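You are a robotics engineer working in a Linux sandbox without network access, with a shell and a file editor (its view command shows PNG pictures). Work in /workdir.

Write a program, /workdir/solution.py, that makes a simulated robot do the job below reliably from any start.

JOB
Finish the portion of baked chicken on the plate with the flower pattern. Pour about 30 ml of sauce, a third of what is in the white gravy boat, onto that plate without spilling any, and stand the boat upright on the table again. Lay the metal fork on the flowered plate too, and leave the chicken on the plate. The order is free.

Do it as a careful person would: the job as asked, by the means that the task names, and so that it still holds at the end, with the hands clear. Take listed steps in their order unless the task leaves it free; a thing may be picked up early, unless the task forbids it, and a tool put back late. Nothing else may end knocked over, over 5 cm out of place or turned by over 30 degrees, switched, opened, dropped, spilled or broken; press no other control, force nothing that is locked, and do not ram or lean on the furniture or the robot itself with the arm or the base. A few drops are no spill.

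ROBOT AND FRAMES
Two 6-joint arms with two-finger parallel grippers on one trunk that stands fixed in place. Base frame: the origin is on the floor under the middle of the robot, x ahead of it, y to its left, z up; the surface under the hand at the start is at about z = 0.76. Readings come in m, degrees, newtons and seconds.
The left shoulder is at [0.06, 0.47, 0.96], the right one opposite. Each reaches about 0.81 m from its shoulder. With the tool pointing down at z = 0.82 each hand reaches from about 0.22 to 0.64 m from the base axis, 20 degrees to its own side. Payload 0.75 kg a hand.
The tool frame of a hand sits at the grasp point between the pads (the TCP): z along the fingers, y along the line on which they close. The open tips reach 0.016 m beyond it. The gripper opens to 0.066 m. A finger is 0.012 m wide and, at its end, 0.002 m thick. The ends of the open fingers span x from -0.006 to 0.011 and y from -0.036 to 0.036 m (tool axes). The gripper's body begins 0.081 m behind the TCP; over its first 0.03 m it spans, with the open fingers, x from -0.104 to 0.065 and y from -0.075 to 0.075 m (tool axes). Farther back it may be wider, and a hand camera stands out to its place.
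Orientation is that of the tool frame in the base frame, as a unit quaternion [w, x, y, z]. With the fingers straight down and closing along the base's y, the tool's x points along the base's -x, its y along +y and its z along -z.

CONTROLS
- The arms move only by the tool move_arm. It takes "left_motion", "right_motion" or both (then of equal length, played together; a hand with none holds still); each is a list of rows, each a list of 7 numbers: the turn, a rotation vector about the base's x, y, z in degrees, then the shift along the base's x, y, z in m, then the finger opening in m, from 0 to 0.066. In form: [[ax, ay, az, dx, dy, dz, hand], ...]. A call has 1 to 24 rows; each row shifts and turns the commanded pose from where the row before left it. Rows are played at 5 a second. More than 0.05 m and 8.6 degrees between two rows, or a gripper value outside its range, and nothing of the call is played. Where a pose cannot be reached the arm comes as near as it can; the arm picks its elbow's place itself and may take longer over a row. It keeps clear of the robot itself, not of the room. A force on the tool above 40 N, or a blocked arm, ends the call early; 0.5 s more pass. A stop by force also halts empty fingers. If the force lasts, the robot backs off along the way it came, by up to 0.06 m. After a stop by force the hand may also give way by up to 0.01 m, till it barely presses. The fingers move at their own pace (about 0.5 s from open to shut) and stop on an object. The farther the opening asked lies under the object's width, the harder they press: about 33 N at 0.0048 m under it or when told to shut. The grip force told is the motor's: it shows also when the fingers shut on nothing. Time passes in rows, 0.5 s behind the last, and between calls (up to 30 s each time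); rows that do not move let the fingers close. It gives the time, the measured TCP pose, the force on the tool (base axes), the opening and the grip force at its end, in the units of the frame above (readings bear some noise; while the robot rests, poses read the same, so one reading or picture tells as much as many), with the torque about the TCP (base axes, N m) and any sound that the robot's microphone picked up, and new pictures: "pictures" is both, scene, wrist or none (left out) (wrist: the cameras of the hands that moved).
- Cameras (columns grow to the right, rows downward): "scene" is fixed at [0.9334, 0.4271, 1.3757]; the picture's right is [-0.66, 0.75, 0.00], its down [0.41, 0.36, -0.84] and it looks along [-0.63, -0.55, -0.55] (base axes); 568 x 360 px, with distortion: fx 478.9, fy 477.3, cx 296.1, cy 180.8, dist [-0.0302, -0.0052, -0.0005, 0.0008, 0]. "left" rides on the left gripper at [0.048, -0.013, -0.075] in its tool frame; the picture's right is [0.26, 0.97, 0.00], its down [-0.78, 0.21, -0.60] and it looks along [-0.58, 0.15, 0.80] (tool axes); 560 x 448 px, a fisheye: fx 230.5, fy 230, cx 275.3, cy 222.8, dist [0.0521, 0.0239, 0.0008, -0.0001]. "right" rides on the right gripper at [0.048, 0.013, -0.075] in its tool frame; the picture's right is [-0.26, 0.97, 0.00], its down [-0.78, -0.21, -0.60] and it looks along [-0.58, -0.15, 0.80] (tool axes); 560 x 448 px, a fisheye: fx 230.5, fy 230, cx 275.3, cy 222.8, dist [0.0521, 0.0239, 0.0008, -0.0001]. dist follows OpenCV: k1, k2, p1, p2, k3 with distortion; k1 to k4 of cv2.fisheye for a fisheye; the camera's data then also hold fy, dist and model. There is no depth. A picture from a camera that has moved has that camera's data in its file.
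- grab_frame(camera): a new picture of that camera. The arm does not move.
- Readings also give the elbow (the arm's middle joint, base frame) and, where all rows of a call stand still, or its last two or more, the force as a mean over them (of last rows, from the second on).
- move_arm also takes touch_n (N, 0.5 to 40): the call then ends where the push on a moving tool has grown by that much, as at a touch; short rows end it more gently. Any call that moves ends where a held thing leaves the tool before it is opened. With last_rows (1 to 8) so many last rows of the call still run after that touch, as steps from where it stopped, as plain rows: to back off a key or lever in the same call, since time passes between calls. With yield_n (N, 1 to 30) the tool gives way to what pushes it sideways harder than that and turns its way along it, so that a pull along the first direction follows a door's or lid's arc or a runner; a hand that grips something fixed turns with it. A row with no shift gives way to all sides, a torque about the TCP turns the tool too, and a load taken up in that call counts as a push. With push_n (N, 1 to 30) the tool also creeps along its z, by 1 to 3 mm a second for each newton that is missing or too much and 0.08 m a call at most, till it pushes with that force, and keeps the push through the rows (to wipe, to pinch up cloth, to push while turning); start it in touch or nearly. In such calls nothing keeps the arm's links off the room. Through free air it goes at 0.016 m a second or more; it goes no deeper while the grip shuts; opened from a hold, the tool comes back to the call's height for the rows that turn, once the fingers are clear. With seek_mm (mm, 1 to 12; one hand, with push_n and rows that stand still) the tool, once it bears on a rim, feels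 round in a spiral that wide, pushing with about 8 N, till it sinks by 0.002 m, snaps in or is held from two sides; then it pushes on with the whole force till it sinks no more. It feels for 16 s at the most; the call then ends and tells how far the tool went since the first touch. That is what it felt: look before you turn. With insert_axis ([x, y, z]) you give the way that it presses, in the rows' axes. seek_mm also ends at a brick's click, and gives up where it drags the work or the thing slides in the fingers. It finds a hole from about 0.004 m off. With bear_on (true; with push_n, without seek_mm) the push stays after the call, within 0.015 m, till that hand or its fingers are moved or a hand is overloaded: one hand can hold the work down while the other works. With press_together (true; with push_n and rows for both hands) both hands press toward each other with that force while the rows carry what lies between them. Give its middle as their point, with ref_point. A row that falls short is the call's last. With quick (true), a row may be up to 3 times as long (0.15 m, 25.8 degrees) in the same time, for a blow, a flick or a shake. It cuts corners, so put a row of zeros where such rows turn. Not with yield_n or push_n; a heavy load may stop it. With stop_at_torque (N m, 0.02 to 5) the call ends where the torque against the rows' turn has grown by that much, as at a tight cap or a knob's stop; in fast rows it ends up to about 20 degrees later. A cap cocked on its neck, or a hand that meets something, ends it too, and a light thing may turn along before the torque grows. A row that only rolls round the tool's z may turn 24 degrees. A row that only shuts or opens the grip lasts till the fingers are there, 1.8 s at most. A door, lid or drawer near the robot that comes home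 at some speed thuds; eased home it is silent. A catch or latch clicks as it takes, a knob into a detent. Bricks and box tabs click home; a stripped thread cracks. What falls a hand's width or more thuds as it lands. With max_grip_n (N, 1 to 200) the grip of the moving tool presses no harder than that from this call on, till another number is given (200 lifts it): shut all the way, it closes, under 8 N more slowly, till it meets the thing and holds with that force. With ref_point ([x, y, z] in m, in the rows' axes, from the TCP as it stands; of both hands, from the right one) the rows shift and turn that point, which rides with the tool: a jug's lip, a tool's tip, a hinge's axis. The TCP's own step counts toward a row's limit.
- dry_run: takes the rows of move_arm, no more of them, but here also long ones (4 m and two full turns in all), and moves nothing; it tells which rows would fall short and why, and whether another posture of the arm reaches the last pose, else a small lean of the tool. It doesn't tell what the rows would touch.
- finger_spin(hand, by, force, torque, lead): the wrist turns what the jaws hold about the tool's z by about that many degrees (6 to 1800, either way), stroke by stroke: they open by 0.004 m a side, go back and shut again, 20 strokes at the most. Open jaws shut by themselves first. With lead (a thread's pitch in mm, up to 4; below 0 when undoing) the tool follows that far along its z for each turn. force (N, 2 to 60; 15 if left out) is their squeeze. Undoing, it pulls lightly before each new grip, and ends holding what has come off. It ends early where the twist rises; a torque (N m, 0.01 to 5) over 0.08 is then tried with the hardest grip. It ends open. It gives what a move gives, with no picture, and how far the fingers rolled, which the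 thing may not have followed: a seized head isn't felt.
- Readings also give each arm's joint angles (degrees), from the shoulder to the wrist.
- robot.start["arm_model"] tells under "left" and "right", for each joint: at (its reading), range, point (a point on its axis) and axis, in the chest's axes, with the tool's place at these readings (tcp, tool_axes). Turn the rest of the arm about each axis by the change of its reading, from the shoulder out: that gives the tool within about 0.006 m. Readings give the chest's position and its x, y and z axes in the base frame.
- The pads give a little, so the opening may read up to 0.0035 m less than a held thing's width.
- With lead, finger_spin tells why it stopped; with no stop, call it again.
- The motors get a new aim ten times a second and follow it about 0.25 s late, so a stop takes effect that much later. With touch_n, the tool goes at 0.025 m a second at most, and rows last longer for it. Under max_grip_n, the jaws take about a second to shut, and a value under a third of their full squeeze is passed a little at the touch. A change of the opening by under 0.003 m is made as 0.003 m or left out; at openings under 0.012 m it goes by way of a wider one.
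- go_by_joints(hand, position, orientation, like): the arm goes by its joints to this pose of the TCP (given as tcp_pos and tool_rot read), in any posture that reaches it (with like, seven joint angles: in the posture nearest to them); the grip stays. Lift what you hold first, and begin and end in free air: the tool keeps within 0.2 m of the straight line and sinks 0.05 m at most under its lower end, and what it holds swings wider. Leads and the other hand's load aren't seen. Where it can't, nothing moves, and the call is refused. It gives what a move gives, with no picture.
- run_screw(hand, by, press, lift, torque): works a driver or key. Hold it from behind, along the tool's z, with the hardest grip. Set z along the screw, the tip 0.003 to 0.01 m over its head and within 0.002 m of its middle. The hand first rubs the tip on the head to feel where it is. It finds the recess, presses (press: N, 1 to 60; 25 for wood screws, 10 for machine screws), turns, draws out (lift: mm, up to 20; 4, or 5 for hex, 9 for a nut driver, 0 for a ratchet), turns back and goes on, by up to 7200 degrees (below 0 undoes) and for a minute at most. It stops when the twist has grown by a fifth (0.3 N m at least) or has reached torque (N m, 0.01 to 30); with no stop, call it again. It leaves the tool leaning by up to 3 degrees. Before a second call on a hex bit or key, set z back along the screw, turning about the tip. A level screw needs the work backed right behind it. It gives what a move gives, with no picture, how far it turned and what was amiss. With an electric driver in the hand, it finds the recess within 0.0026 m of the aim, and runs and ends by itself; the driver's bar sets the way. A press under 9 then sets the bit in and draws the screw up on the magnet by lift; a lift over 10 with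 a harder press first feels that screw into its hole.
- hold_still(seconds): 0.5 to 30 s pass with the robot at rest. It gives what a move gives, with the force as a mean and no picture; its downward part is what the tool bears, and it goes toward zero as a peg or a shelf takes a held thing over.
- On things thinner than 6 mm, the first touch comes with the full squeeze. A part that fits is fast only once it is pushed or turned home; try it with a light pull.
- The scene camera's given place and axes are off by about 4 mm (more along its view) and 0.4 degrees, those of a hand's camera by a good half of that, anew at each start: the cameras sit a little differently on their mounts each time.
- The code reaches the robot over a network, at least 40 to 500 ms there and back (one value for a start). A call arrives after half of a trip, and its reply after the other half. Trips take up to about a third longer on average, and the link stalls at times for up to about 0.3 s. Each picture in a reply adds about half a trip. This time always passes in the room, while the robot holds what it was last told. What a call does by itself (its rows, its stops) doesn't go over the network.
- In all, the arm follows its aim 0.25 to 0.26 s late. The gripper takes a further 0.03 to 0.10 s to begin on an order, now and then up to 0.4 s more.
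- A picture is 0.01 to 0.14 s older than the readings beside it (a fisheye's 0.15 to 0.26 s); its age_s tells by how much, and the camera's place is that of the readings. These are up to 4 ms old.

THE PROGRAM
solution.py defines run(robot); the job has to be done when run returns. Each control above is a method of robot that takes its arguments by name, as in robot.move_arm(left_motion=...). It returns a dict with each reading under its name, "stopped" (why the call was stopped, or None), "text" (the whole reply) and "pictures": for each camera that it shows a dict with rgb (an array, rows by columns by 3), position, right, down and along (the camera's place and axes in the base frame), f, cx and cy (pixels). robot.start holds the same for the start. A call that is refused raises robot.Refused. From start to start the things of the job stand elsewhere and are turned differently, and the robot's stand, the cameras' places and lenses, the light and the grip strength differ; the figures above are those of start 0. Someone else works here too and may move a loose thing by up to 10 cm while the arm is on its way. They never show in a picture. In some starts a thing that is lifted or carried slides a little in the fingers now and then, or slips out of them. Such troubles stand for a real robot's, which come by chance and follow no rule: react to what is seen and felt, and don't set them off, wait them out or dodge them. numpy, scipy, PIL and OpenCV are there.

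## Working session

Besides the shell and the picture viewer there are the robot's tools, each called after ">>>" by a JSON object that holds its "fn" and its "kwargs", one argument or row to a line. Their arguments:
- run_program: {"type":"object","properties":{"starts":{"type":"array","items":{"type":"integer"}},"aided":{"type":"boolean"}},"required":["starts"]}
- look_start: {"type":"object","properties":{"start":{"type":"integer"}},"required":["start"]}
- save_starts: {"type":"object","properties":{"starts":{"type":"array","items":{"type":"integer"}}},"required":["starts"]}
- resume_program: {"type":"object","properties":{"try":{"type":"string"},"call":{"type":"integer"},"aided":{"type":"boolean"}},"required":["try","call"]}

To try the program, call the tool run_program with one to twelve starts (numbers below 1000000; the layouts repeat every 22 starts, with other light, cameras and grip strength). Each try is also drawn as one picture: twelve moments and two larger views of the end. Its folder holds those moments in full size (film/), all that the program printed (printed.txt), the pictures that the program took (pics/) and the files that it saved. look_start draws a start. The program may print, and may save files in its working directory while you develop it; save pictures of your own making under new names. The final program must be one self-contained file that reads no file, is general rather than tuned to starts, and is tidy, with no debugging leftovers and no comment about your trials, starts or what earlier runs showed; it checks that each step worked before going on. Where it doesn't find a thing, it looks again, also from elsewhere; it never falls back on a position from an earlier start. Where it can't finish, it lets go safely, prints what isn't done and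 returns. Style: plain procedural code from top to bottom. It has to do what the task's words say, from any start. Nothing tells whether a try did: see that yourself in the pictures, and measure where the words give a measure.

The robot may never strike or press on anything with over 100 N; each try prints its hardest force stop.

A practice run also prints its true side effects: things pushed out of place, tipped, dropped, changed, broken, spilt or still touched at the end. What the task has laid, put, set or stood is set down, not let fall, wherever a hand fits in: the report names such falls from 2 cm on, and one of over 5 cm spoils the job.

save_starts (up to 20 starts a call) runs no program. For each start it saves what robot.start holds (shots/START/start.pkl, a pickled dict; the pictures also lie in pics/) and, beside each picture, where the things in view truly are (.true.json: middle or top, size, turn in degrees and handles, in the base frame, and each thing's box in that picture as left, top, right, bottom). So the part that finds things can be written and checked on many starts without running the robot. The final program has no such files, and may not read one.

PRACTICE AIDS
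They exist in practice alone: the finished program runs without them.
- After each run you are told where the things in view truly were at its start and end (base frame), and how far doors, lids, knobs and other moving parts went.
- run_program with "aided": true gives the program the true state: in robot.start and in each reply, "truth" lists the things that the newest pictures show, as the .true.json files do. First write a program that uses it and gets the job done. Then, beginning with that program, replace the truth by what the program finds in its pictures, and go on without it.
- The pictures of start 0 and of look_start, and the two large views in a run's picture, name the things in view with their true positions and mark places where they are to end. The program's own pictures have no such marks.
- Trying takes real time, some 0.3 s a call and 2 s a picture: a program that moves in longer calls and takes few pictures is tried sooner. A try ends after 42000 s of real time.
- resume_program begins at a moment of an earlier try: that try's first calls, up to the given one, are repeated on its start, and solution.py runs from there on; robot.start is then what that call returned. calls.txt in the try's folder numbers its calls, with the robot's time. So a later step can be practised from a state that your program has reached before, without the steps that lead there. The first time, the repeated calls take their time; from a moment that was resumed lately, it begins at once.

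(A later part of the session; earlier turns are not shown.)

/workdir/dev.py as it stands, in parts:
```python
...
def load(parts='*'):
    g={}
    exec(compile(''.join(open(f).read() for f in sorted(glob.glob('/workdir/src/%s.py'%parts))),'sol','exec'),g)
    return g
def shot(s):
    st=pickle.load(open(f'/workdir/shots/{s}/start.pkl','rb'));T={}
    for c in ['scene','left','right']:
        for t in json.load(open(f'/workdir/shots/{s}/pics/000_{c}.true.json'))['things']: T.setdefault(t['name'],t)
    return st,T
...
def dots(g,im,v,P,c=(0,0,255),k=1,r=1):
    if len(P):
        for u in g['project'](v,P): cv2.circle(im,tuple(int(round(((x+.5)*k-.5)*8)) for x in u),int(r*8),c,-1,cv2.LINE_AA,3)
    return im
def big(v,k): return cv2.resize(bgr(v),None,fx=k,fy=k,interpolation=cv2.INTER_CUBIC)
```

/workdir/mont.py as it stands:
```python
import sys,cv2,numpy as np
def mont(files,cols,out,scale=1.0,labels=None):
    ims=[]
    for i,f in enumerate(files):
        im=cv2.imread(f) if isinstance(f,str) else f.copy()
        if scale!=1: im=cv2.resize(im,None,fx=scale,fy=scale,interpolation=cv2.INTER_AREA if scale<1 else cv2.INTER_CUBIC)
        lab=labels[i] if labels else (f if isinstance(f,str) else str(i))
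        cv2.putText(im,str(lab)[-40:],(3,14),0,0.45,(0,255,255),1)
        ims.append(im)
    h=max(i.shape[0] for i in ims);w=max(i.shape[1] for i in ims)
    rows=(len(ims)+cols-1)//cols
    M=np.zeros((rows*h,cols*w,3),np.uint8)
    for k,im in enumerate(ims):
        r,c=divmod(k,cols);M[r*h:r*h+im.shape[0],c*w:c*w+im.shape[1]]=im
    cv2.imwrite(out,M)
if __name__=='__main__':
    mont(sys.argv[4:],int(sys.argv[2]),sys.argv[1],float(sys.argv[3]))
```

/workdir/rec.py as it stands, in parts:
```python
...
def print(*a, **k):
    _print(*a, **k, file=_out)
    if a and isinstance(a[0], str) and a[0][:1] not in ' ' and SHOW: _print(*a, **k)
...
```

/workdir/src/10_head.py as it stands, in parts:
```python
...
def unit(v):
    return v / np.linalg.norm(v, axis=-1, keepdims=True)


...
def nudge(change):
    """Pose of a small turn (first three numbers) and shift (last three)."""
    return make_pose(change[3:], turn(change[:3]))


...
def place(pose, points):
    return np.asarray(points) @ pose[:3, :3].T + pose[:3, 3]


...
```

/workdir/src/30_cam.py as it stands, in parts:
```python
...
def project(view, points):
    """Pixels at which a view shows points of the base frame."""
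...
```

```bash
cd /workdir && cat src/50_boat.py src/60_pour.py exp5.py exp6.py
```

```text
# ---------------------------------------------------------------- the gravy boat
# Its frame: origin on the table under its middle, x toward the spout, z up.

def boat_wall(angle, size, spout, z):
    """Points of the boat's oval at a share of the rim's size and of the spout's length."""
    x = 0.013 + 0.0679 * size * np.cos(angle) + 0.0135 * spout * np.exp(-(angle / 0.35) ** 2)
    return np.stack(np.broadcast_arrays(x, 0.0443 * size * np.sin(angle), z), -1)


def boat_shell(profile, count):
    """A grid of points, by height and angle, of the wall whose profile lists size, spout and height."""
    size, spout, z = np.transpose([np.interp(np.linspace(0, len(profile) - 1, count), range(len(profile)), column)
                                   for column in np.transpose(profile)]).T[:, :, None]
    return boat_wall(np.linspace(-np.pi, np.pi, count, endpoint=False), size, spout, z)


BOAT_HEIGHT = 0.0734
ANGLES = np.linspace(-np.pi, np.pi, 90, endpoint=False)
BOAT_RIM = boat_wall(ANGLES, 1, 1, BOAT_HEIGHT)
BOAT_LIP = boat_wall(0.0, 1.02, 1, BOAT_HEIGHT)
BOAT_HANDLE = CubicSpline(range(8), np.transpose([[-56.9, -69.3, -86, -96.7, -96.1, -85.9, -69.3, -51.8], [0] * 8,
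                                                  [57.2, 65.6, 64.1, 54.8, 44.9, 35.8, 29.8, 23.7]]) / 1000)
BOAT_OUTSIDE = boat_shell([[0.55, 0, 0], [0.7, 0, 0.008], [0.82, 0, 0.016], [0.945, 0, 0.026], [1.06, 0, 0.038],
                           [1.07, 0, 0.05], [1.055, 0.47, 0.06], [1.04, 1, 0.074]], 24).reshape(-1, 3)


def boat_outline(eye):
    """Points and tangents of the rim's and the handle's edges, as seen from a point in the boat's frame."""
    points, tangents = [], []
    handle = BOAT_HANDLE(np.linspace(0.9, 3.6, 14))
    for middle, half in ((BOAT_RIM, np.array([0.0026, 0.0017, 0.002])), (handle, np.array([0.005, 0.0069, 0.005]))):
        sight = unit(eye - middle)
        for along in (unit(np.gradient(middle, axis=0)), -unit(np.gradient(middle, axis=0))):
            outward = unit(np.cross(along, sight))
            shown = (outward[:, 2] > -0.35) & (np.abs(np.sum(along * sight, 1)) < 0.85)
            points.append((middle + half * unit(half * outward))[shown])
            tangents.append(along[shown])
    return np.concatenate(points), np.concatenate(tangents)


def fit_boat(view, boat, spread_of, reach, pivot=(0, 0, 0.06)):
    """The boat's pose as it fits a view best near a given pose, and the share of its outline that was found."""
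    def moved(change):
        return boat @ make_pose(pivot) @ nudge(change) @ make_pose(np.negative(pivot))

    def outline(change):
        points, tangents = boat_outline(place(np.linalg.inv(moved(change)), view.pose[:3, 3]))
        return lambda other: place(moved(other), points), tangents @ moved(change)[:3, :3].T

    change, _, share = fit_outline(view, view.white, outline, spread_of, reach)
    return moved(change), share


def search_boat(view, middle, reach):
    """The pose of a standing boat: a rim of its shape, with a handle, that has sauce inside and not on it."""
    top = top_view(view, TABLE + BOAT_HEIGHT, middle, reach + 0.1, 0.0025)
    edges, sauce = edge_field(top), 1.0 * (sample(view.sauce, top.pixels) > 0.7)
    points, tangents = boat_outline(UP)
    hollow = boat_wall(ANGLES[::3], np.linspace(0.2, 0.9, 6)[:, None], 1, 0).reshape(-1, 3)
    found = []
    for heading in np.radians(np.arange(0, 360, 6)):
        axes = turn(UP * heading).T
        score = match_outline(top, edges, points @ axes, np.cross(tangents, UP) @ axes)
        score *= np.minimum(spread(top, sauce, hollow @ axes, 1 / len(hollow)) / 0.1, 1)
        score *= np.maximum(1 - 3 * spread(top, sauce, BOAT_RIM @ axes, 1 / len(BOAT_RIM)), 0)
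        found.append((score.max(), heading, top.points[best_cell(score)]))
    score, heading, xy = max(found, key=lambda f: f[0])
    other = max((f for f in found if np.cos(f[1] - heading) < -0.9), key=lambda f: f[0])
    fits = [fit_boat(view, level_pose(xy, TABLE, heading), [0.01, 0.01, 0.08, 0.006, 0.006, 0.003], 8)
            for _, heading, xy in ((score, heading, xy), other)]
    boat, share = max(fits, key=lambda f: f[1])
    print("   boat", round(score, 2), round(other[0], 2), [round(f[1], 2) for f in fits], boat[:3, 3].round(4), round(bearing(boat[:, 0]) / DEG, 1))  # DEV
    return boat if score > 0.12 and share > 0.5 else None


# ---------------------------------------------------------------- pouring
# A stance of the carried boat is the x and y of its lip, its heading and its tilt.

BOAT_GRIP = aimed_pose([-0.08, 0, 0.045], np.pi, 60 * DEG, 0)
BOAT_GAP = 0.03
CARRY_TILT = 24 * DEG


def stance_of(boat):
    return np.r_[place(boat, BOAT_LIP)[:2], bearing(boat[:, 0]), -np.arcsin(boat[2, 0])]


def boat_at(dish, stance):
    """The boat's pose in a stance, as low as keeps it clear of the plate and the chicken."""
    axes = turn(UP * stance[2]) @ turn([0, stance[3], 0])
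    pose = make_pose([stance[0], stance[1], 0] - axes @ BOAT_LIP, axes)
    points = place(pose, BOAT_OUTSIDE)
    floor = TABLE + np.clip(0.066 - 2 * chicken_distance(dish, points), PLATE_HEIGHT + 0.009, 0.06)
    return shifted(pose, UP * np.max(floor - points[:, 2]))


def boat_way(dish, start, end, shares):
    return [boat_at(dish, start + share * (end - start)) for share in shares]


def plan_pour(arm, boat, dish, posts):
    """The stance in which an arm can best begin to pour on the free part of the plate, and its cost."""
    rest, options = stance_of(boat), []
    for spot in dish.middle[:2] + np.concatenate([AROUND[::6, :2] * radius for radius in (0.02, 0.035, 0.05, 0.065)]):
        free, radius = chicken_distance(dish, spot), np.linalg.norm(spot - dish.middle[:2])
        if free > 0.022:
            cost = (max(0, 0.04 - free) / 0.01) ** 2 + (radius / 0.035) ** 2
            for swing in np.radians(np.arange(-120, 121, 8)):
                stance = np.r_[spot, rest[2] + swing, CARRY_TILT]
                askew = wrap(stance[2] - bearing(spot - boat[:2, 3]))
                options.append((cost + (askew / (30 * DEG)) ** 2, stance))

    def effort(stance):
        pouring = [boat_at(dish, np.r_[stance[:3], tilt * DEG]) for tilt in (42, 50)]
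        poses = [boat] + boat_way(dish, rest, stance, np.linspace(0, 1, 5)) + pouring
        fall = place(pouring[0], BOAT_LIP)[2] - TABLE
        return strain(arm, [pose @ BOAT_GRIP for pose in poses], 0.01, posts) + (fall / 0.04) ** 2

    if strain(arm, [raised(boat @ BOAT_GRIP), boat @ BOAT_GRIP], BOAT_GAP, posts) == np.inf:
        return None, np.inf
    return cheapest(options, effort)


STANDING = [0.01, 0.01, 0.05, 0.005, 0.005, 0.003]


def take_boat(arm, boat):
    """Come down on the handle, looking again on the way, and grip it. Returns where the boat stands."""
    for height in (0.1, 0.045, 0):
        move(arm, shifted(boat @ BOAT_GRIP, UP * height), BOAT_GAP)
        settle(arm, 0.004)
        seen, share = fit_boat(take_view(arm.robot, arm), boat, STANDING, 12)
        print("   near", round(share, 2), ((seen - boat)[:3, 3] * 1000).round(1), (turn_between(boat, seen) / DEG).round(1))  # DEV
        if share < 0.6 or np.linalg.norm((seen - boat) @ BOAT_GRIP[:, 3]) > 0.012:
            raise Trouble("the boat is no longer where it was")
        boat = level_pose(seen[:2, 3], seen[2, 3], bearing(seen[:, 0]))
    move(arm, boat @ BOAT_GRIP)
    settle(arm)
    play(arm, [], gap=0.0, rest=3)
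    print("   grip", arm.reply[arm.hand + "_finger_gap"], arm.reply[arm.hand + "_grasp_force"])  # DEV
    arm.load = np.linalg.inv(hand_pose(arm)) @ boat
    see_held_boat(arm)
    return boat


def see_held_boat(arm):
    """Measure anew how the boat sits in the fingers. Returns the view and the boat's pose."""
    view, hand = take_view(arm.robot, arm), hand_pose(arm)
    pivot, fits = BOAT_GRIP[:3, 3], []
    for droop in np.radians([0, 6, 12, -6, 18, 24]):
        guess = hand @ arm.load @ make_pose(pivot, turn([0, droop, 0])) @ make_pose(-pivot)
        fits.append(fit_boat(view, guess, [0.03, 0.06, 0.03, 0.003, 0.002, 0.003], 14, pivot))
        if fits[-1][1] > 0.85:
            break
    boat, share = max(fits, key=lambda fit: fit[1])
    arm.load = np.linalg.inv(hand) @ boat
    e = np.linalg.inv(BOAT_GRIP @ arm.load)  # DEV
    print("   held", round(share, 2), "slip", (turn_between(e, np.eye(4)) / DEG).round(1), ((e @ BOAT_GRIP - BOAT_GRIP)[:3, 3] * 1000).round(1), "stance", (stance_of(boat) / [1, 1, DEG, DEG]).round(3), "low", round(place(boat, BOAT_OUTSIDE)[:, 2].min() - TABLE, 4), "gap", arm.reply[arm.hand + "_finger_gap"])  # DEV
    return view, boat


def carry(arm, boats):
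    """Take the held boat through poses, five a second."""
    postures = [arm.joints]
    for boat in boats:
        postures.append(solve_joints(arm, boat @ np.linalg.inv(arm.load), postures[-1]))
        if joint_room(arm, postures[-1]) < 0:
            raise Trouble(f"the {arm.hand} arm cannot reach where the boat has to go")
    stopped = play(arm, postures[1:])
    if stopped:
        raise Trouble(f"the {arm.hand} arm was stopped: {stopped}")


def swing_boat(arm, dish, start, end):
    """Carry the boat from one stance to another, gently enough not to slop."""
    seconds = max(np.linalg.norm((end - start)[:2]) / 0.07, np.max(np.abs(end - start)[2:] / np.radians([25, 12])))
    carry(arm, boat_way(dish, start, end, eased(int(5 * seconds) + 1)))


def run(robot):
    arms = {h: make_arm(robot, h) for h in HANDS}
    for a in arms.values(): park(a)
    plate = find_plate(take_view(robot), [0.55, 0], 0.5)[0]
    robot.tag = 'cal'
    for a in arms.values():
        p = calibrate(a, plate); park(a)
        if a.hand == 'left': plate = p
    robot.tag = 'survey'
    views = [take_view(robot, a) for a in (*arms.values(), None)]
    posts = find_mill(views)
    boat = search_boat(views[0], WORK_MIDDLE, 0.35)
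    L, R = arms['left'], arms['right']
    dish = SimpleNamespace(middle=plate, chicken=KDTree(find_chicken(views[0], plate)))
    robot.tag = 'boat'
    travel(L, raised(boat @ BOAT_GRIP), BOAT_GAP)
    boat = search_boat(take_view(robot, L), boat[:3, 3], 0.15)
    stance, cost = plan_pour(L, boat, dish, posts)
    print(stance, cost)
    lip = np.r_[stance[:2], TABLE + 0.07]
    boat = take_boat(L, boat)
    robot.tag = 'held'
    rest = stance_of(boat)
    for k in range(2):
        move(L, boat_at(dish, rest) @ np.linalg.inv(L.load), speed=0.04); settle(L, 0.004); see_held_boat(L)
    travel(R, raised(aimed_pose(lip, -85 * DEG, 50 * DEG, 0.17, np.pi)))
    now = rest
    for tilt in (10, 20, 28, 33, 37, 39, 41, 43, 45, 47, 49, 33, 20, 10):
        nxt = np.r_[stance[:3], tilt * DEG]
        swing_boat(L, dish, now, nxt); now = nxt; settle(L, 0.003, 1); robot.hold_still(seconds=1.0)
        print('tilt', tilt, L.reply['t'], end='')
        see_held_boat(L); take_view(robot, R)
    park(R)
    swing_boat(L, dish, now, rest); see_held_boat(L)
    move(L, boat @ np.linalg.inv(L.load), speed=0.03); settle(L); see_held_boat(L)
    move(L, shifted(L.goal, -UP * 0.004), speed=0.03); see_held_boat(L)
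    play(L, [], gap=BOAT_GAP, rest=2)
    robot.tag = 'after'
    move(L, shifted(L.goal, UP * 0.1)); search_boat(take_view(robot, L), boat[:3, 3], 0.1)
    move(L, raised(L.goal))
    travel(L, plate_views(L, plate)[0]); take_view(robot, L)
    park(L)
GRIPS = {1: [(-62, 38, 45), (-59, 38, 45), (-61, 42, 45), (-62, 35, 45), (-62, 38, 38), (-60, 35, 38), (-61, 38, 52), (-62, 35, 52), (-68, 38, 45), (-58, 32, 45)]}
def run(robot):
    global BOAT_GRIP
    L = make_arm(robot, 'left'); park(L)
    plate = find_plate(take_view(robot), [0.55, 0], 0.5)[0]
    robot.tag = 'cal'
    plate = calibrate(L, plate); park(L)
    boat = search_boat(take_view(robot, L), WORK_MIDDLE, 0.35)
    travel(L, raised(boat @ BOAT_GRIP), BOAT_GAP)
    for x, z, lean in GRIPS[1]:
        robot.tag = 'boat'
        boat = search_boat(take_view(robot, L), boat[:3, 3], 0.15)
        BOAT_GRIP = aimed_pose([x / 1000, 0, z / 1000], np.pi, (90 - lean) * DEG, 0.016)
        print('GRIP', x, z, lean)
        boat = take_boat(L, boat); down = L.goal
        robot.tag = 'held'
        move(L, shifted(down, UP * 0.05), speed=0.04); settle(L, 0.005, 1); see_held_boat(L)
        robot.hold_still(seconds=4); see_held_boat(L); print('   true tilt', robot.truth['gravy boat']['tilt'], L.reply['left_ft_force'], L.reply['left_wrist_torque'])
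        move(L, down, speed=0.03); settle(L, 0.003, 2)
        play(L, [], gap=BOAT_GAP, rest=2)
        move(L, shifted(L.goal, UP * 0.12))
    park(L)
```

```bash
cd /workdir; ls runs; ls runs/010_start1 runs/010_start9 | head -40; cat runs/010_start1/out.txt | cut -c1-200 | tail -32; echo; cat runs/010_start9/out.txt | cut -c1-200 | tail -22
```

```text
003_start0
004_start0
005_start0
006_start0
006_start12
006_start9
007_start1
007_start3
007_start9
008_start1
009_start1
010_start1
010_start9
runs/010_start1:
calls.txt
film
film.png
log.pkl
out.txt
pics
printed.txt
solution.py

runs/010_start9:
calls.txt
film
film.png
log.pkl
out.txt
pics
printed.txt
solution.py
   grip 0.0077 28.8
   held 0.92 slip [ 0.3 -0.2  0.4] [-3.2  0.9  0.3] stance [  0.348   0.033 -89.067  -0.283] low 0.0013 gap 0.0077
   held 0.87 slip [0.4 0.  0.9] [-3.3  1.3  0.2] stance [  0.35    0.032 -88.484   0.327] low 0.0516 gap 0.0077
   held 0.86 slip [-0.7 -0.3  2.9] [-3.7  3.5 -0.7] stance [  0.354   0.032 -86.493   0.04 ] low 0.0531 gap 0.0077
   true tilt 1 [1.2, -2.0, -16.6] [0.63, -0.28, 0.28]
   boat 0.78 0.63 [np.float64(0.92), np.float64(0.71)] [0.3468 0.1271 0.7614] -89.3
GRIP -62 38 38
   near 0.91 [ 0.  -0.1 -0.2] [-0.  -0.2 -0.1]
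   near 0.88 [-0.1  0.9  0.3] [-0.1 -0.   0.5]
   near 0.91 [ 0.5 -2.   0.1] [ 0.  -0.1 -1.1]
   grip 0.0081 29.9
   held 0.94 slip [ 0.7  1.6 -0.9] [-5.2  0.1 -2.9] stance [  0.345   0.024 -91.037   1.301] low 0.002 gap 0.0081
   held 0.92 slip [2.  4.9 1.5] [-4.4  0.7 -2.6] stance [  0.35    0.024 -88.58    4.972] low 0.0438 gap 0.0081
   held 0.89 slip [2.1 4.8 1.9] [-5.2 -0.1 -4.3] stance [  0.351   0.023 -88.206   4.871] low 0.0457 gap 0.0081
   true tilt 6 [4.4, -0.5, -14.0] [0.41, 0.22, -0.24]
   boat 0.75 0.66 [np.float64(0.89), np.float64(0.68)] [0.3522 0.1214 0.7611] -86.9
GRIP -60 35 38
   near 0.93 [-0.2 -0.2 -0.4] [-0.1 -0.2 -0.1]
   near 0.8 [0.  1.4 0.4] [ 0.1 -0.5 -0.2]
Traceback (most recent call last):
  File "solution.py", line 826, in run
    try: _run(robot)
         ~~~~^^^^^^^
  File "solution.py", line 784, in run
    boat = take_boat(L, boat); down = L.goal
  File "solution.py", line 720, in take_boat
    move(arm, shifted(boat @ BOAT_GRIP, UP * height), BOAT_GAP)
    ~~~~^^^^^^^^^^^^^^^^^^^^^^^^^^^^^^^^^^^^^^^^^^^^^^^^^^^^^^^
  File "solution.py", line 210, in move
    raise Trouble(f"the {arm.hand} arm was stopped: {stopped}")
<run_path>.Trouble: the left arm was stopped: stopped in row 3 (left hand): the force on the tool passed its limit at 40 N (the readings are from after the stop); the commanded pose is now the measure


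   grip 0.0084 33.0
   held 0.95 slip [-0.3  0.2  0.8] [-1.5 -0.  -1.2] stance [  0.398   0.06  -91.022   0.001] low 0.0039 gap 0.0084
   held 0.84 slip [1.2 2.  1.1] [-1.1 -0.4 -1.8] stance [  0.4     0.06  -90.374   2.111] low 0.0516 gap 0.0084
   held 0.84 slip [-0.2  1.7  3.7] [-2.1  1.7 -2.4] stance [  0.406   0.059 -87.819   1.839] low 0.0528 gap 0.0084
   true tilt 3 [1.2, 1.0, -13.4] [0.26, 0.17, -0.14]
   boat 0.72 0.58 [np.float64(0.93), np.float64(0.68)] [0.4024 0.1547 0.7618] -90.4
GRIP -59 38 45
   near 0.89 [-0.1 -0.2  0.2] [-0.1  0.   0. ]
   near 0.9 [0.3 0.8 0.9] [-0.3  0.2  0.3]
Traceback (most recent call last):
  File "solution.py", line 826, in run
    try: _run(robot)
         ~~~~^^^^^^^
  File "solution.py", line 784, in run
    boat = take_boat(L, boat); down = L.goal
  File "solution.py", line 720, in take_boat
    move(arm, shifted(boat @ BOAT_GRIP, UP * height), BOAT_GAP)
    ~~~~^^^^^^^^^^^^^^^^^^^^^^^^^^^^^^^^^^^^^^^^^^^^^^^^^^^^^^^
  File "solution.py", line 210, in move
    raise Trouble(f"the {arm.hand} arm was stopped: {stopped}")
<run_path>.Trouble: the left arm was stopped: stopped in row 3 (left hand): the force on the tool passed its limit at 43 N (the readings are from after the stop); the commanded pose is now the measure
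```

```bash
cd /workdir && cat > t15.py <<'E'
from dev import *
g=load()
for run in ['010_start1','010_start9']:
    log,ex=pickle.load(open(f'runs/{run}/log.pkl','rb'))
    for n in range(len(log)-6,len(log)):
        name,kw,r=log[n]
        if name=='move_arm':
            print(n,len(kw['left_motion']),np.sum(kw['left_motion'],0)[:6].round(4),r['left_tcp_pos'],r['left_ft_force'],r['left_wrist_torque'],r['left_finger_gap'],r['left_joint angles'])
    print(log[-1][2]['text'])
E
python3 t15.py; ls runs/010_start1/film runs/010_start1/pics | tail -30
```

```text
130 3 [-0.3556 -0.3583  3.0374  0.0004 -0.0066 -0.0235] [0.3456, 0.193, 0.9065] [-1.1, 1.7, 5.1] [-0.1, 0.29, -0.22] 0.0301 [29.2, 5.2, 0.0, 123.5, 50.6, 41.7, 82.4]
132 4 [ 0.131   0.4787 -0.3797 -0.0006 -0.0006 -0.0547] [0.3439, 0.1931, 0.8508] [1.0, 0.3, 5.2] [-0.08, 0.29, -0.23] 0.0301 [29.2, 13.2, 0.0, 126.3, 61.2, 36.3, 68.5]
134 3 [-0.1202  0.1246 -0.3475 -0.0005  0.0012 -0.0443] [0.3522, 0.1841, 0.8394] [3.9, -2.0, -2.1] [-0.19, 0.14, -0.07] 0.0301 [29.1, 16.4, 0.0, 126.5, 72.1, 34.5, 56.5]
t: 204.9
left_tcp_pos: [0.3522, 0.1841, 0.8394]
left_tool_rot: [-0.221, -0.656, 0.672, -0.265]
left_ft_force: [3.9, -2.0, -2.1]
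left_wrist_torque: [-0.19, 0.14, -0.07]
left_finger_gap: 0.0301
left_grasp_force: 0.1
left_joint angles: [29.1, 16.4, 0.0, 126.5, 72.1, 34.5, 56.5]
left_elbow: [0.1838, 0.4011, 1.2309]
right_tcp_pos: [0.3433, -0.0864, 0.9871]
right_tool_rot: [-0.001, 0.001, 1.0, -0.005]
right_ft_force: [0.2, -0.3, -0.6]
right_wrist_torque: [0.0, 0.0, 0.0]
right_finger_gap: 0.066
right_grasp_force: 0.1
right_joint angles: [53.6, 24.7, 0.0, 69.3, -0.2, 86.6, 53.7]
right_elbow: [0.1659, -0.3249, 1.208]
left joints allow a turn about the tool's z of: [230.0, -110.0]
chest position: [0.0002, 0.0, 0.96]
chest axes: [[1.0, 0.0, 0.0], [0.0, 1.0, 0.0], [0.0, 0.0, 1.0]]
stops so far: 1, the hardest at 40 N
stopped in row 3 (left hand): the force on the tool passed its limit at 40 N (the readings are from after the stop); the commanded pose is now the measured one
40 2 [-0.7904 -0.1382  0.8405  0.0016 -0.0058 -0.0213] [0.3906, 0.2277, 0.9076] [1.6, 0.9, 4.9] [-0.18, 0.22, -0.15] 0.0304 [16.8, 12.8, 0.0, 116.2, 55.6, 55.8, 60.7]
41 2 [ 0.7219  0.3915 -0.4393 -0.0028  0.0004 -0.0033] [0.3887, 0.2276, 0.9054] [3.6, 0.5, 4.5] [-0.13, 0.1, -0.01] 0.0304 [17.0, 13.0, 0.0, 116.3, 55.3, 55.8, 60.7]
43 4 [-0.3106  0.1294 -0.2625 -0.001  -0.0023 -0.0522] [0.3867, 0.2251, 0.8528] [1.4, -0.5, 4.4] [0.14, -0.07, 0.05] 0.0304 [17.5, 20.1, 0.0, 118.5, 61.2, 50.9, 51.1]
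45 3 [-0.6755 -0.0127  0.1243 -0.0004 -0.0009 -0.0423] [0.3914, 0.2186, 0.8385] [1.0, -0.8, -0.3] [-0.03, -0.02, 0.15] 0.0308 [17.3, 23.3, 0.0, 118.7, 67.6, 50.1, 44.0]
t: 92.8
left_tcp_pos: [0.3914, 0.2186, 0.8385]
left_tool_rot: [-0.272, -0.58, 0.712, -0.287]
left_ft_force: [1.0, -0.8, -0.3]
left_wrist_torque: [-0.03, -0.02, 0.15]
left_finger_gap: 0.0308
left_grasp_force: 0.6
left_joint angles: [17.3, 23.3, 0.0, 118.7, 67.6, 50.1, 44.0]
left_elbow: [0.2259, 0.418, 1.212]
right_tcp_pos: [0.2808, -0.0719, 1.07]
right_tool_rot: [-0.004, -0.001, 1.0, -0.005]
right_ft_force: [0.1, 0.8, 0.6]
right_wrist_torque: [-0.02, 0.0, -0.05]
right_finger_gap: 0.0661
right_grasp_force: 0.1
right_joint angles: [60.9, 20.8, 0.0, 59.5, 0.2, 100.5, 60.8]
right_elbow: [0.139, -0.3279, 1.2189]
left joints allow a turn about the tool's z of: [220.0, -130.0]
chest position: [-0.0001, -0.0002, 0.96]
chest axes: [[1.0, 0.0, 0.0001], [0.0, 1.0, 0.0], [-0.0001, 0.0, 1.0]]
stops so far: 1, the hardest at 43 N
stopped in row 3 (left hand): the force on the tool passed its limit at 43 N (the readings are from after the stop); the commanded pose is now the measured one
112_left.json
112_left.png
114_left.json
114_left.png
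119_left.json
119_left.png
122_left.json
122_left.png
125_left.json
125_left.png
130_left.json
130_left.png
133_left.json
133_left.png
136_left.json
136_left.png
138_left.json
138_left.png
143_left.json
143_left.png
146_left.json
146_left.png
149_left.json
149_left.png
155_left.json
155_left.png
158_left.json
158_left.png
160_left.json
160_left.png
```

View /workdir/runs/010_start9/film.png

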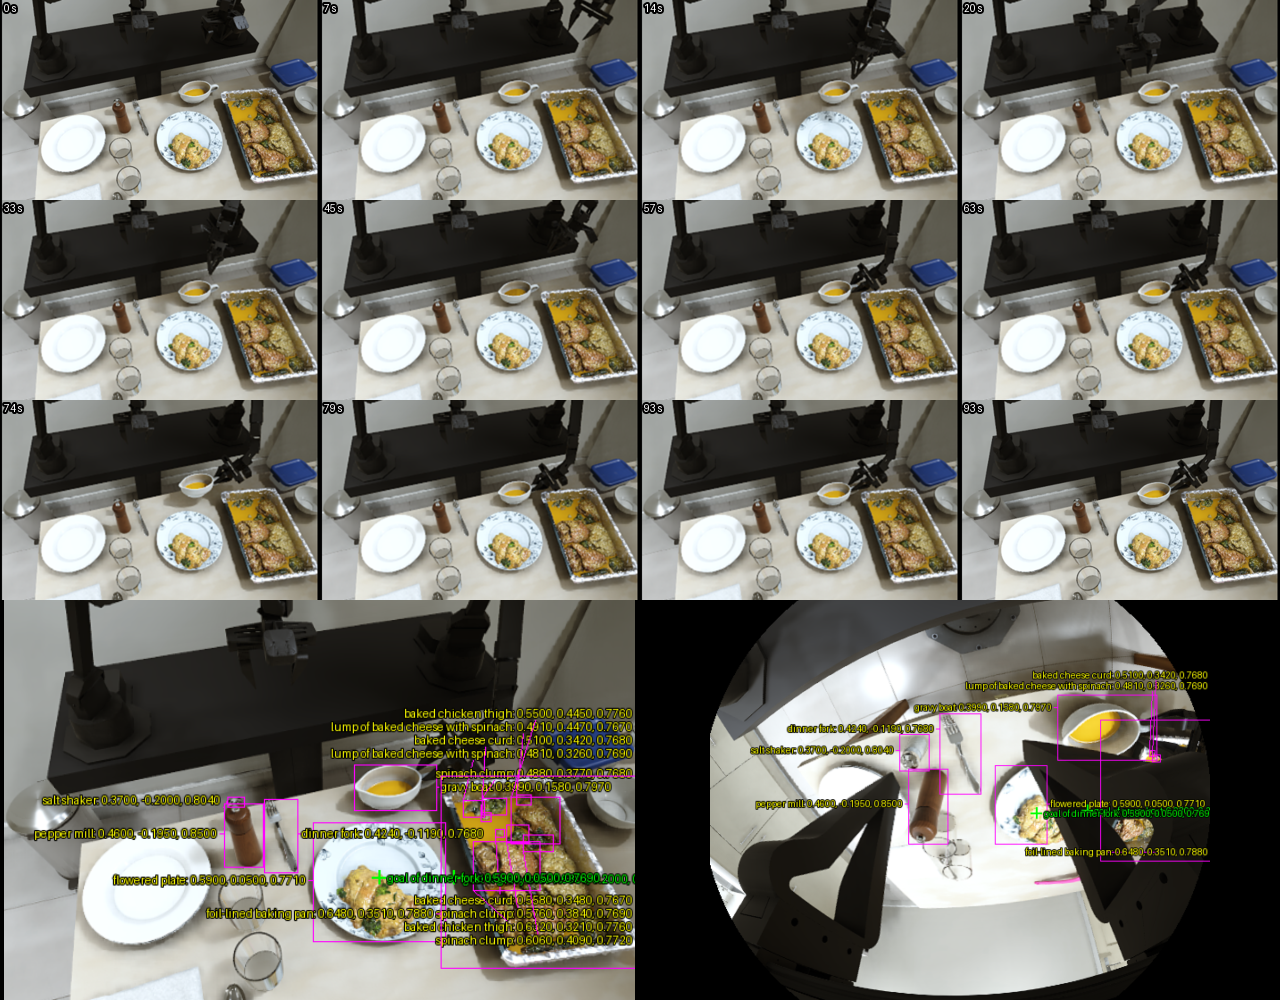

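```bash
cd /workdir
cat > t16.py <<'E'
from dev import *
g=load()
ims=[];O=[]
for s in range(40):
    st,T=shot(s);robot=SimpleNamespace(start=st)
    for h in('left','right'):
        a=g['make_arm'](robot,h);v=g['make_view'](st['pictures'][h]);on=np.linalg.inv(g['read_pose'](a))@v.pose
        if h=='left':O.append(np.r_[on[:3,3]*1000,g['Rotation'].from_matrix(on[:3,:3]).as_rotvec()/g['DEG'],v.lens['f'],v.lens['cx'],v.lens['cy']])
        if s<3:
            v.pose=on;im=big(v,2)
            P=np.array([[x,y,z] for x in(-.006,0,.006) for y in(-.033,.033) for z in(.016,0,-.016)])
            dots(g,im,v,P,k=2,r=2);ims.append(im[300:896,200:950])
O=np.array(O);print(O.mean(0),O.std(0))
mont(ims,2,'v/a.png',0.8)
print(T['gravy boat'],T['dinner fork'])
E
python3 t16.py
```

```text
[ 47.8491 -12.6515 -75.4567 -31.1751 -23.967   72.419  230.5    275.3    222.8   ] [0.6972 0.6124 0.2353 0.0718 0.0713 0.0725 0.     0.     0.    ]
{'name': 'gravy boat', 'centre': [0.34, 0.165, 0.797], 'size': [0.2, 0.093, 0.075], 'yaw': 90.0, 'tilt': 0, 'foot_top_z': [0.76, 0.835], 'handles': [[0.34, 0.261, 0.809]], 'box': [303, 175, 378, 214]} {'name': 'dinner fork', 'centre': [0.416, -0.119, 0.768], 'size': [0.198, 0.028, 0.015], 'yaw': 3.0, 'tilt': 3, 'foot_top_z': [0.759, 0.776], 'box': [218, 194, 239, 239]}
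```

View /workdir/v/a.png

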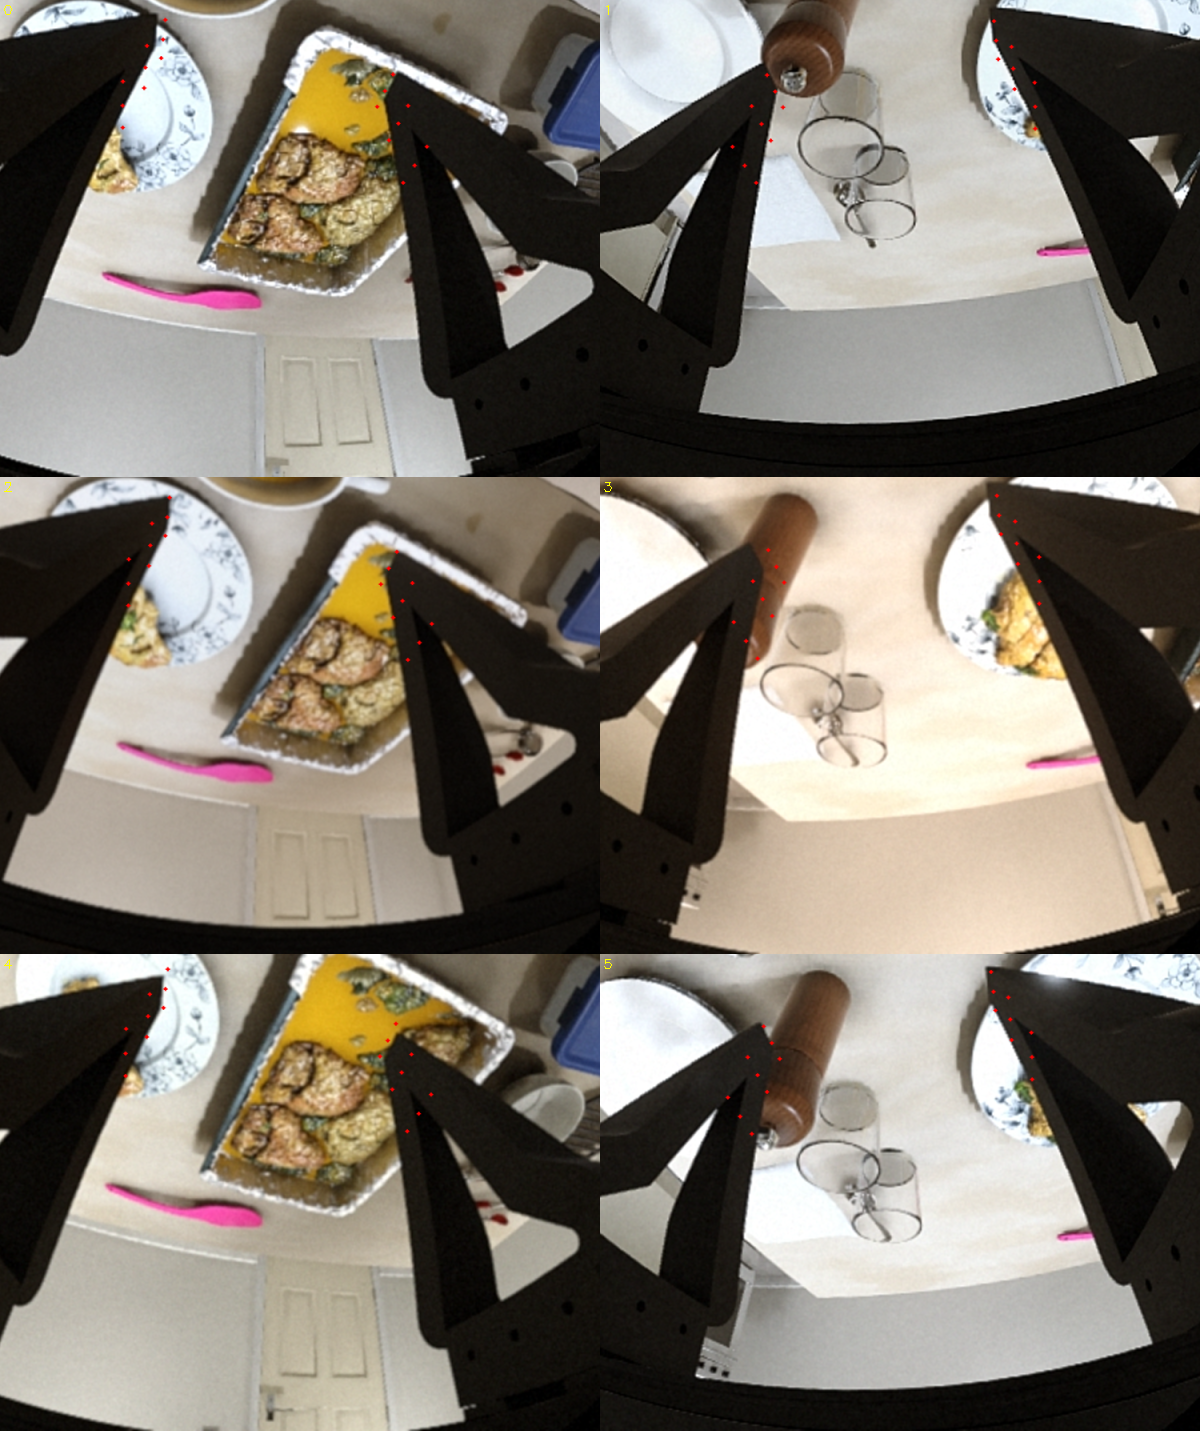

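```bash
cd /workdir && cat > t17.py <<'E'
from dev import *
from scipy.optimize import least_squares
g=load();project,place,nudge,unit=g['project'],g['place'],g['nudge'],g['unit']
V=[]
for s in range(40):
    st,T=shot(s);robot=SimpleNamespace(start=st)
    for h in('left','right'):
        a=g['make_arm'](robot,h);v=g['make_view'](st['pictures'][h]);v.pose=np.linalg.inv(g['read_pose'](a))@v.pose
        v.clear=np.ones_like(v.clear);v.h=h;v.img=-np.log(v.rgb.max(2)+40);V.append(v)
# lines: (x,y,z) ends for finger at +y
p0=np.array([[-.0075,.033,-.03],[-.005,.033,.012],[.005,.035,.014],[.010,.045,-.012]])
def pts(p):
    P=[];Tn=[]
    for side in(1,-1):
        for a,b in(p[:2],p[2:]):
            q=np.linspace(a,b,14)*[1,side,1];P.append(q);Tn.append(np.tile(unit(b-a)*[1,side,1]*side,(14,1)))
    return np.concatenate(P),np.concatenate(Tn)
p=p0.copy();M=[np.zeros(6) for v in V];SP=np.array([.003]*3+[.002]*3)
for it,reach in enumerate((12,8,4,3,2,2)):
    obs=[]
    for v,m in zip(V,M):
        P,Tn=pts(p);Q=place(nudge(m),P);px=project(v,Q);n=unit(project(v,Q+1e-4*Tn)-px)[:,::-1]*[-1,1]
        if it==0 and v is V[0]:
            best=max((1,-1),key=lambda k:g['edge_profiles'](v,v.img,px,k*n,np.arange(-12,12,.5)).max(1).mean());print('sign',best)
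        n=n*best;steps=np.arange(-14,14.1,.5);pr=g['edge_profiles'](v,v.img,px,n,steps);sh,f=g['nearest_edges'](pr,steps,np.zeros(len(px)),reach)
        obs.append((px+n*sh[:,None],n,f&(pr.max(1)>.03)))
    def res(v,m,p,o): return np.sum((project(v,place(nudge(m),pts(p)[0]))-o[0])*o[1],1)*o[2]
    for k in range(6):
        for i,(v,o) in enumerate(zip(V,obs)):
            M[i]=least_squares(lambda x:np.r_[res(v,x*SP,p,o)/.5,x],M[i]/SP,loss='soft_l1').x*SP
        mean={h:np.mean([m for m,v in zip(M,V) if v.h==h],0) for h in('left','right')}
        def full(x): q=p0.copy();q[:,:2]+=x.reshape(4,2)*1e-3;return q
        x=least_squares(lambda x:np.r_[np.concatenate([res(v,m-mean[v.h],full(x),o) for v,m,o in zip(V,M,obs)]),x*.3],(p-p0)[:,:2].ravel()*1e3,loss='soft_l1').x;p=full(x)
        if it<2 and k>0:break
    r=np.concatenate([res(v,m,p,o)[o[2]] for v,m,o in zip(V,M,obs)])
    print(it,len(r)/len(V),np.median(abs(r)),(p*1000).round(1).tolist(),np.std(M,0)*1000,np.mean(M,0)*1000)
ims=[]
for v,m in list(zip(V,M))[:4]:
    im=big(v,2);dots(g,im,v,place(nudge(m),pts(p)[0]),k=2,r=1.5);ims.append(im[280:700,200:950])
mont(ims,2,'v/a.png',0.8)
E
time python3 t17.py
```

```text
sign -1
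0 51.35 0.23689111067578594 [[-14.0, 36.1, -30.0], [-3.0, 33.5, 12.0], [8.0, 35.4, 14.0], [13.5, 44.2, -12.0]] [11.4779 12.6412 19.7186  1.5309  1.7422  5.4996] [ 1.2714 -2.1583 -4.3461  0.0041 -0.2578  0.1169]
1 54.05 0.1570444672291249 [[-16.4, 37.0, -30.0], [-2.2, 33.3, 12.0], [8.8, 34.1, 14.0], [14.9, 41.4, -12.0]] [ 4.5239  5.0604 20.4639  1.4844  1.6744  4.5748] [-0.0051 -1.2942 -4.3328 -0.0083 -0.2473  0.0636]
2 54.025 0.1252311372434734 [[-16.5, 37.0, -30.0], [-2.2, 33.2, 12.0], [9.1, 32.9, 14.0], [15.0, 41.4, -12.0]] [ 4.1675  2.559  18.732   1.4906  1.6511  4.3046] [ 0.0922 -0.2858 -4.2531  0.011  -0.2448  0.0034]
3 53.55 0.11982883212742065 [[-16.6, 37.1, -30.0], [-2.1, 33.2, 12.0], [9.3, 32.2, 14.0], [15.0, 41.8, -12.0]] [ 3.7994  1.5792 16.5616  1.5231  1.6254  3.9301] [ 0.133  -0.0366 -3.6799  0.0169 -0.2316 -0.0203]
4 52.9625 0.11539266208841345 [[-16.6, 37.0, -30.0], [-2.1, 33.2, 12.0], [9.4, 31.9, 14.0], [14.9, 42.5, -12.0]] [ 3.2091  1.5006 14.3799  1.5219  1.6026  3.9537] [ 0.2688  0.3539 -3.2312  0.0177 -0.2231 -0.0607]
5 52.725 0.11247897114976282 [[-16.6, 37.1, -30.0], [-2.1, 33.2, 12.0], [9.3, 32.1, 14.0], [14.8, 43.0, -12.0]] [ 2.7979  1.6027 12.5965  1.5206  1.5833  3.9509] [ 0.4536  0.4364 -2.6471  0.016  -0.2095 -0.0715]
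real	0m33.855s
user	0m37.880s
sys	0m0.993s
```

View /workdir/v/a.png

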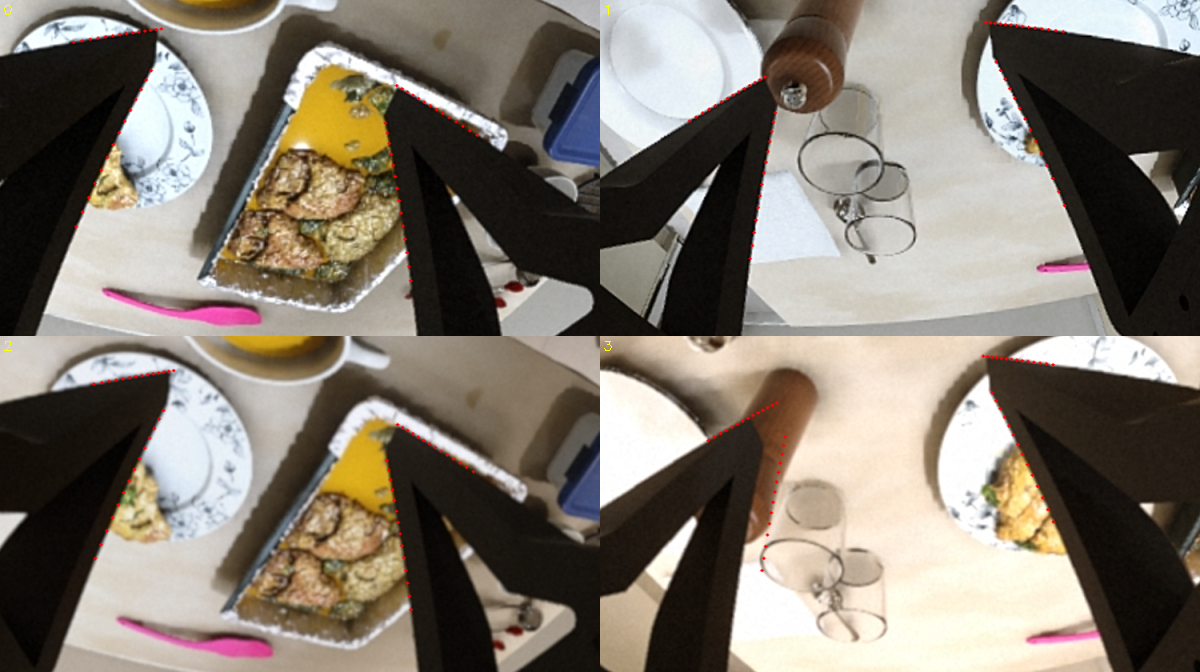

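```bash
cd /workdir && cat > t17.py <<'E'
from dev import *
from scipy.optimize import least_squares
g=load();project,place,nudge,unit=g['project'],g['place'],g['nudge'],g['unit']
V=[]
for s in range(40):
    st,T=shot(s);robot=SimpleNamespace(start=st)
    for h in('left','right'):
        a=g['make_arm'](robot,h);v=g['make_view'](st['pictures'][h]);v.pose=np.linalg.inv(g['read_pose'](a))@v.pose
        v.clear=np.ones_like(v.clear);v.h=h;v.img=-np.log(v.rgb.max(2)+15);v.s=s;V.append(v)
# corners of the finger at +y: inner root, tip low, tip high, outer root
p0=np.array([[-.0135,.033,-.035],[-.0035,.033,.016],[.007,.034,.016],[.014,.046,-.018]])
def pts(p):
    P=[];Tn=[]
    for side in(1,-1):
        for (a,b),sh in zip(zip(p[:-1],p[1:]),(np.linspace(0,.93,14),np.linspace(.25,.75,4),np.linspace(.1,1,12))):
            P.append((a+sh[:,None]*(b-a))*[1,side,1]);Tn.append(np.tile(unit(b-a)*[1,side,1]*-side,(len(sh),1)))
    return np.concatenate(P),np.concatenate(Tn)
p=p0.copy();SP=np.array([.003]*3+[.002,.002,.003])
for it in range(5):
    obs=[];M=[];W=[];S=[]
    P,Tn=pts(p)
    for v in V:
        m,_,share=g['fit_outline'](v,v.img,lambda _:(lambda c:place(nudge(c),P),Tn),SP,14);S.append(share)
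        if share<(.5 if it==0 else .8):continue
        Q=place(nudge(m),P);px=project(v,Q);n=unit(project(v,Q+1e-4*Tn)-px)[:,::-1]*[-1,1]
        steps=np.arange(-5,5.1,.5);pr=g['edge_profiles'](v,v.img,px,n,steps);sh,f=g['nearest_edges'](pr,steps,np.zeros(len(px)),4 if it<2 else 2)
        obs.append((px+n*sh[:,None],n,f&(pr.max(1)>.05)));M.append(m);W.append(v)
    def res(v,m,p,o): return np.sum((project(v,place(nudge(m),pts(p)[0]))-o[0])*o[1],1)*o[2]
    for k in range(8):
        for i,(v,o) in enumerate(zip(W,obs)):
            M[i]=least_squares(lambda x:np.r_[res(v,x*SP,p,o)/.5,x],M[i]/SP,loss='soft_l1').x*SP
        mean=np.mean(M,0)
        def full(x): return p0+x.reshape(4,3)*1e-3*[[1,.1,0],[1,.1,.3],[1,.3,.3],[1,1,0]]
        x=least_squares(lambda x:np.r_[np.concatenate([res(v,m-mean,full(x),o) for v,m,o in zip(W,M,obs)]),x*1.],np.zeros(12),loss='soft_l1').x;p=full(x)
    r=np.concatenate([res(v,m,p,o)[o[2]] for v,m,o in zip(W,M,obs)])
    print(it,len(W),np.median(S),np.median(abs(r)),(p*1000).round(1).tolist(),np.std(M,0)*1000,[np.mean([m for m,v in zip(M,W) if v.h==h],0)[3:]*1000 for h in('left','right')])
ims=[]
for v,m in list(zip(W,M))[:4]:
    im=big(v,2);dots(g,im,v,place(nudge(m),pts(p)[0]),k=2,r=1.5);ims.append(im[280:700,200:950])
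mont(ims,2,'v/a.png',0.8)
E
time python3 t17.py
```

```text
0 80 0.7666666666666667 0.137399980351605 [[-13.3, 34.9, -35.0], [1.0, 31.7, 11.7], [9.9, 32.4, 13.1], [16.7, 44.0, -18.0]] [4.566  2.0264 2.5898 1.6124 1.6418 2.1234] [array([-0.3636, -0.7287,  0.1584]), array([ 0.3752,  0.4428, -0.185 ])]
1 80 0.9833333333333333 0.11342204958611583 [[-14.0, 35.3, -35.0], [1.0, 31.6, 11.5], [10.4, 31.8, 12.1], [16.8, 43.7, -18.0]] [3.5144 1.8276 3.1225 1.6228 1.6479 2.1967] [array([-0.3655, -0.6882,  0.1736]), array([ 0.3746,  0.4161, -0.2025])]
2 80 1.0 0.11108921194473671 [[-14.2, 35.4, -35.0], [0.9, 31.7, 11.7], [10.3, 31.9, 12.2], [16.7, 43.9, -18.0]] [3.3525 1.8105 3.0794 1.6256 1.6416 2.2007] [array([-0.3673, -0.6619,  0.1762]), array([ 0.3745,  0.391 , -0.1993])]
3 80 1.0 0.11057955462162299 [[-14.3, 35.5, -35.0], [0.8, 31.7, 11.9], [10.3, 32.0, 12.4], [16.7, 44.1, -18.0]] [3.3324 1.82   3.0682 1.6288 1.6358 2.2057] [array([-0.3685, -0.6356,  0.1764]), array([ 0.3757,  0.3641, -0.1993])]
4 80 1.0 0.11050955396279327 [[-14.5, 35.6, -35.0], [0.7, 31.8, 12.1], [10.2, 32.0, 12.6], [16.6, 44.2, -18.0]] [3.3403 1.8211 3.0533 1.6321 1.6304 2.2107] [array([-0.3692, -0.6083,  0.1769]), array([ 0.3764,  0.3368, -0.2   ])]
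real	2m2.083s
user	2m48.022s
sys	0m0.920s
```

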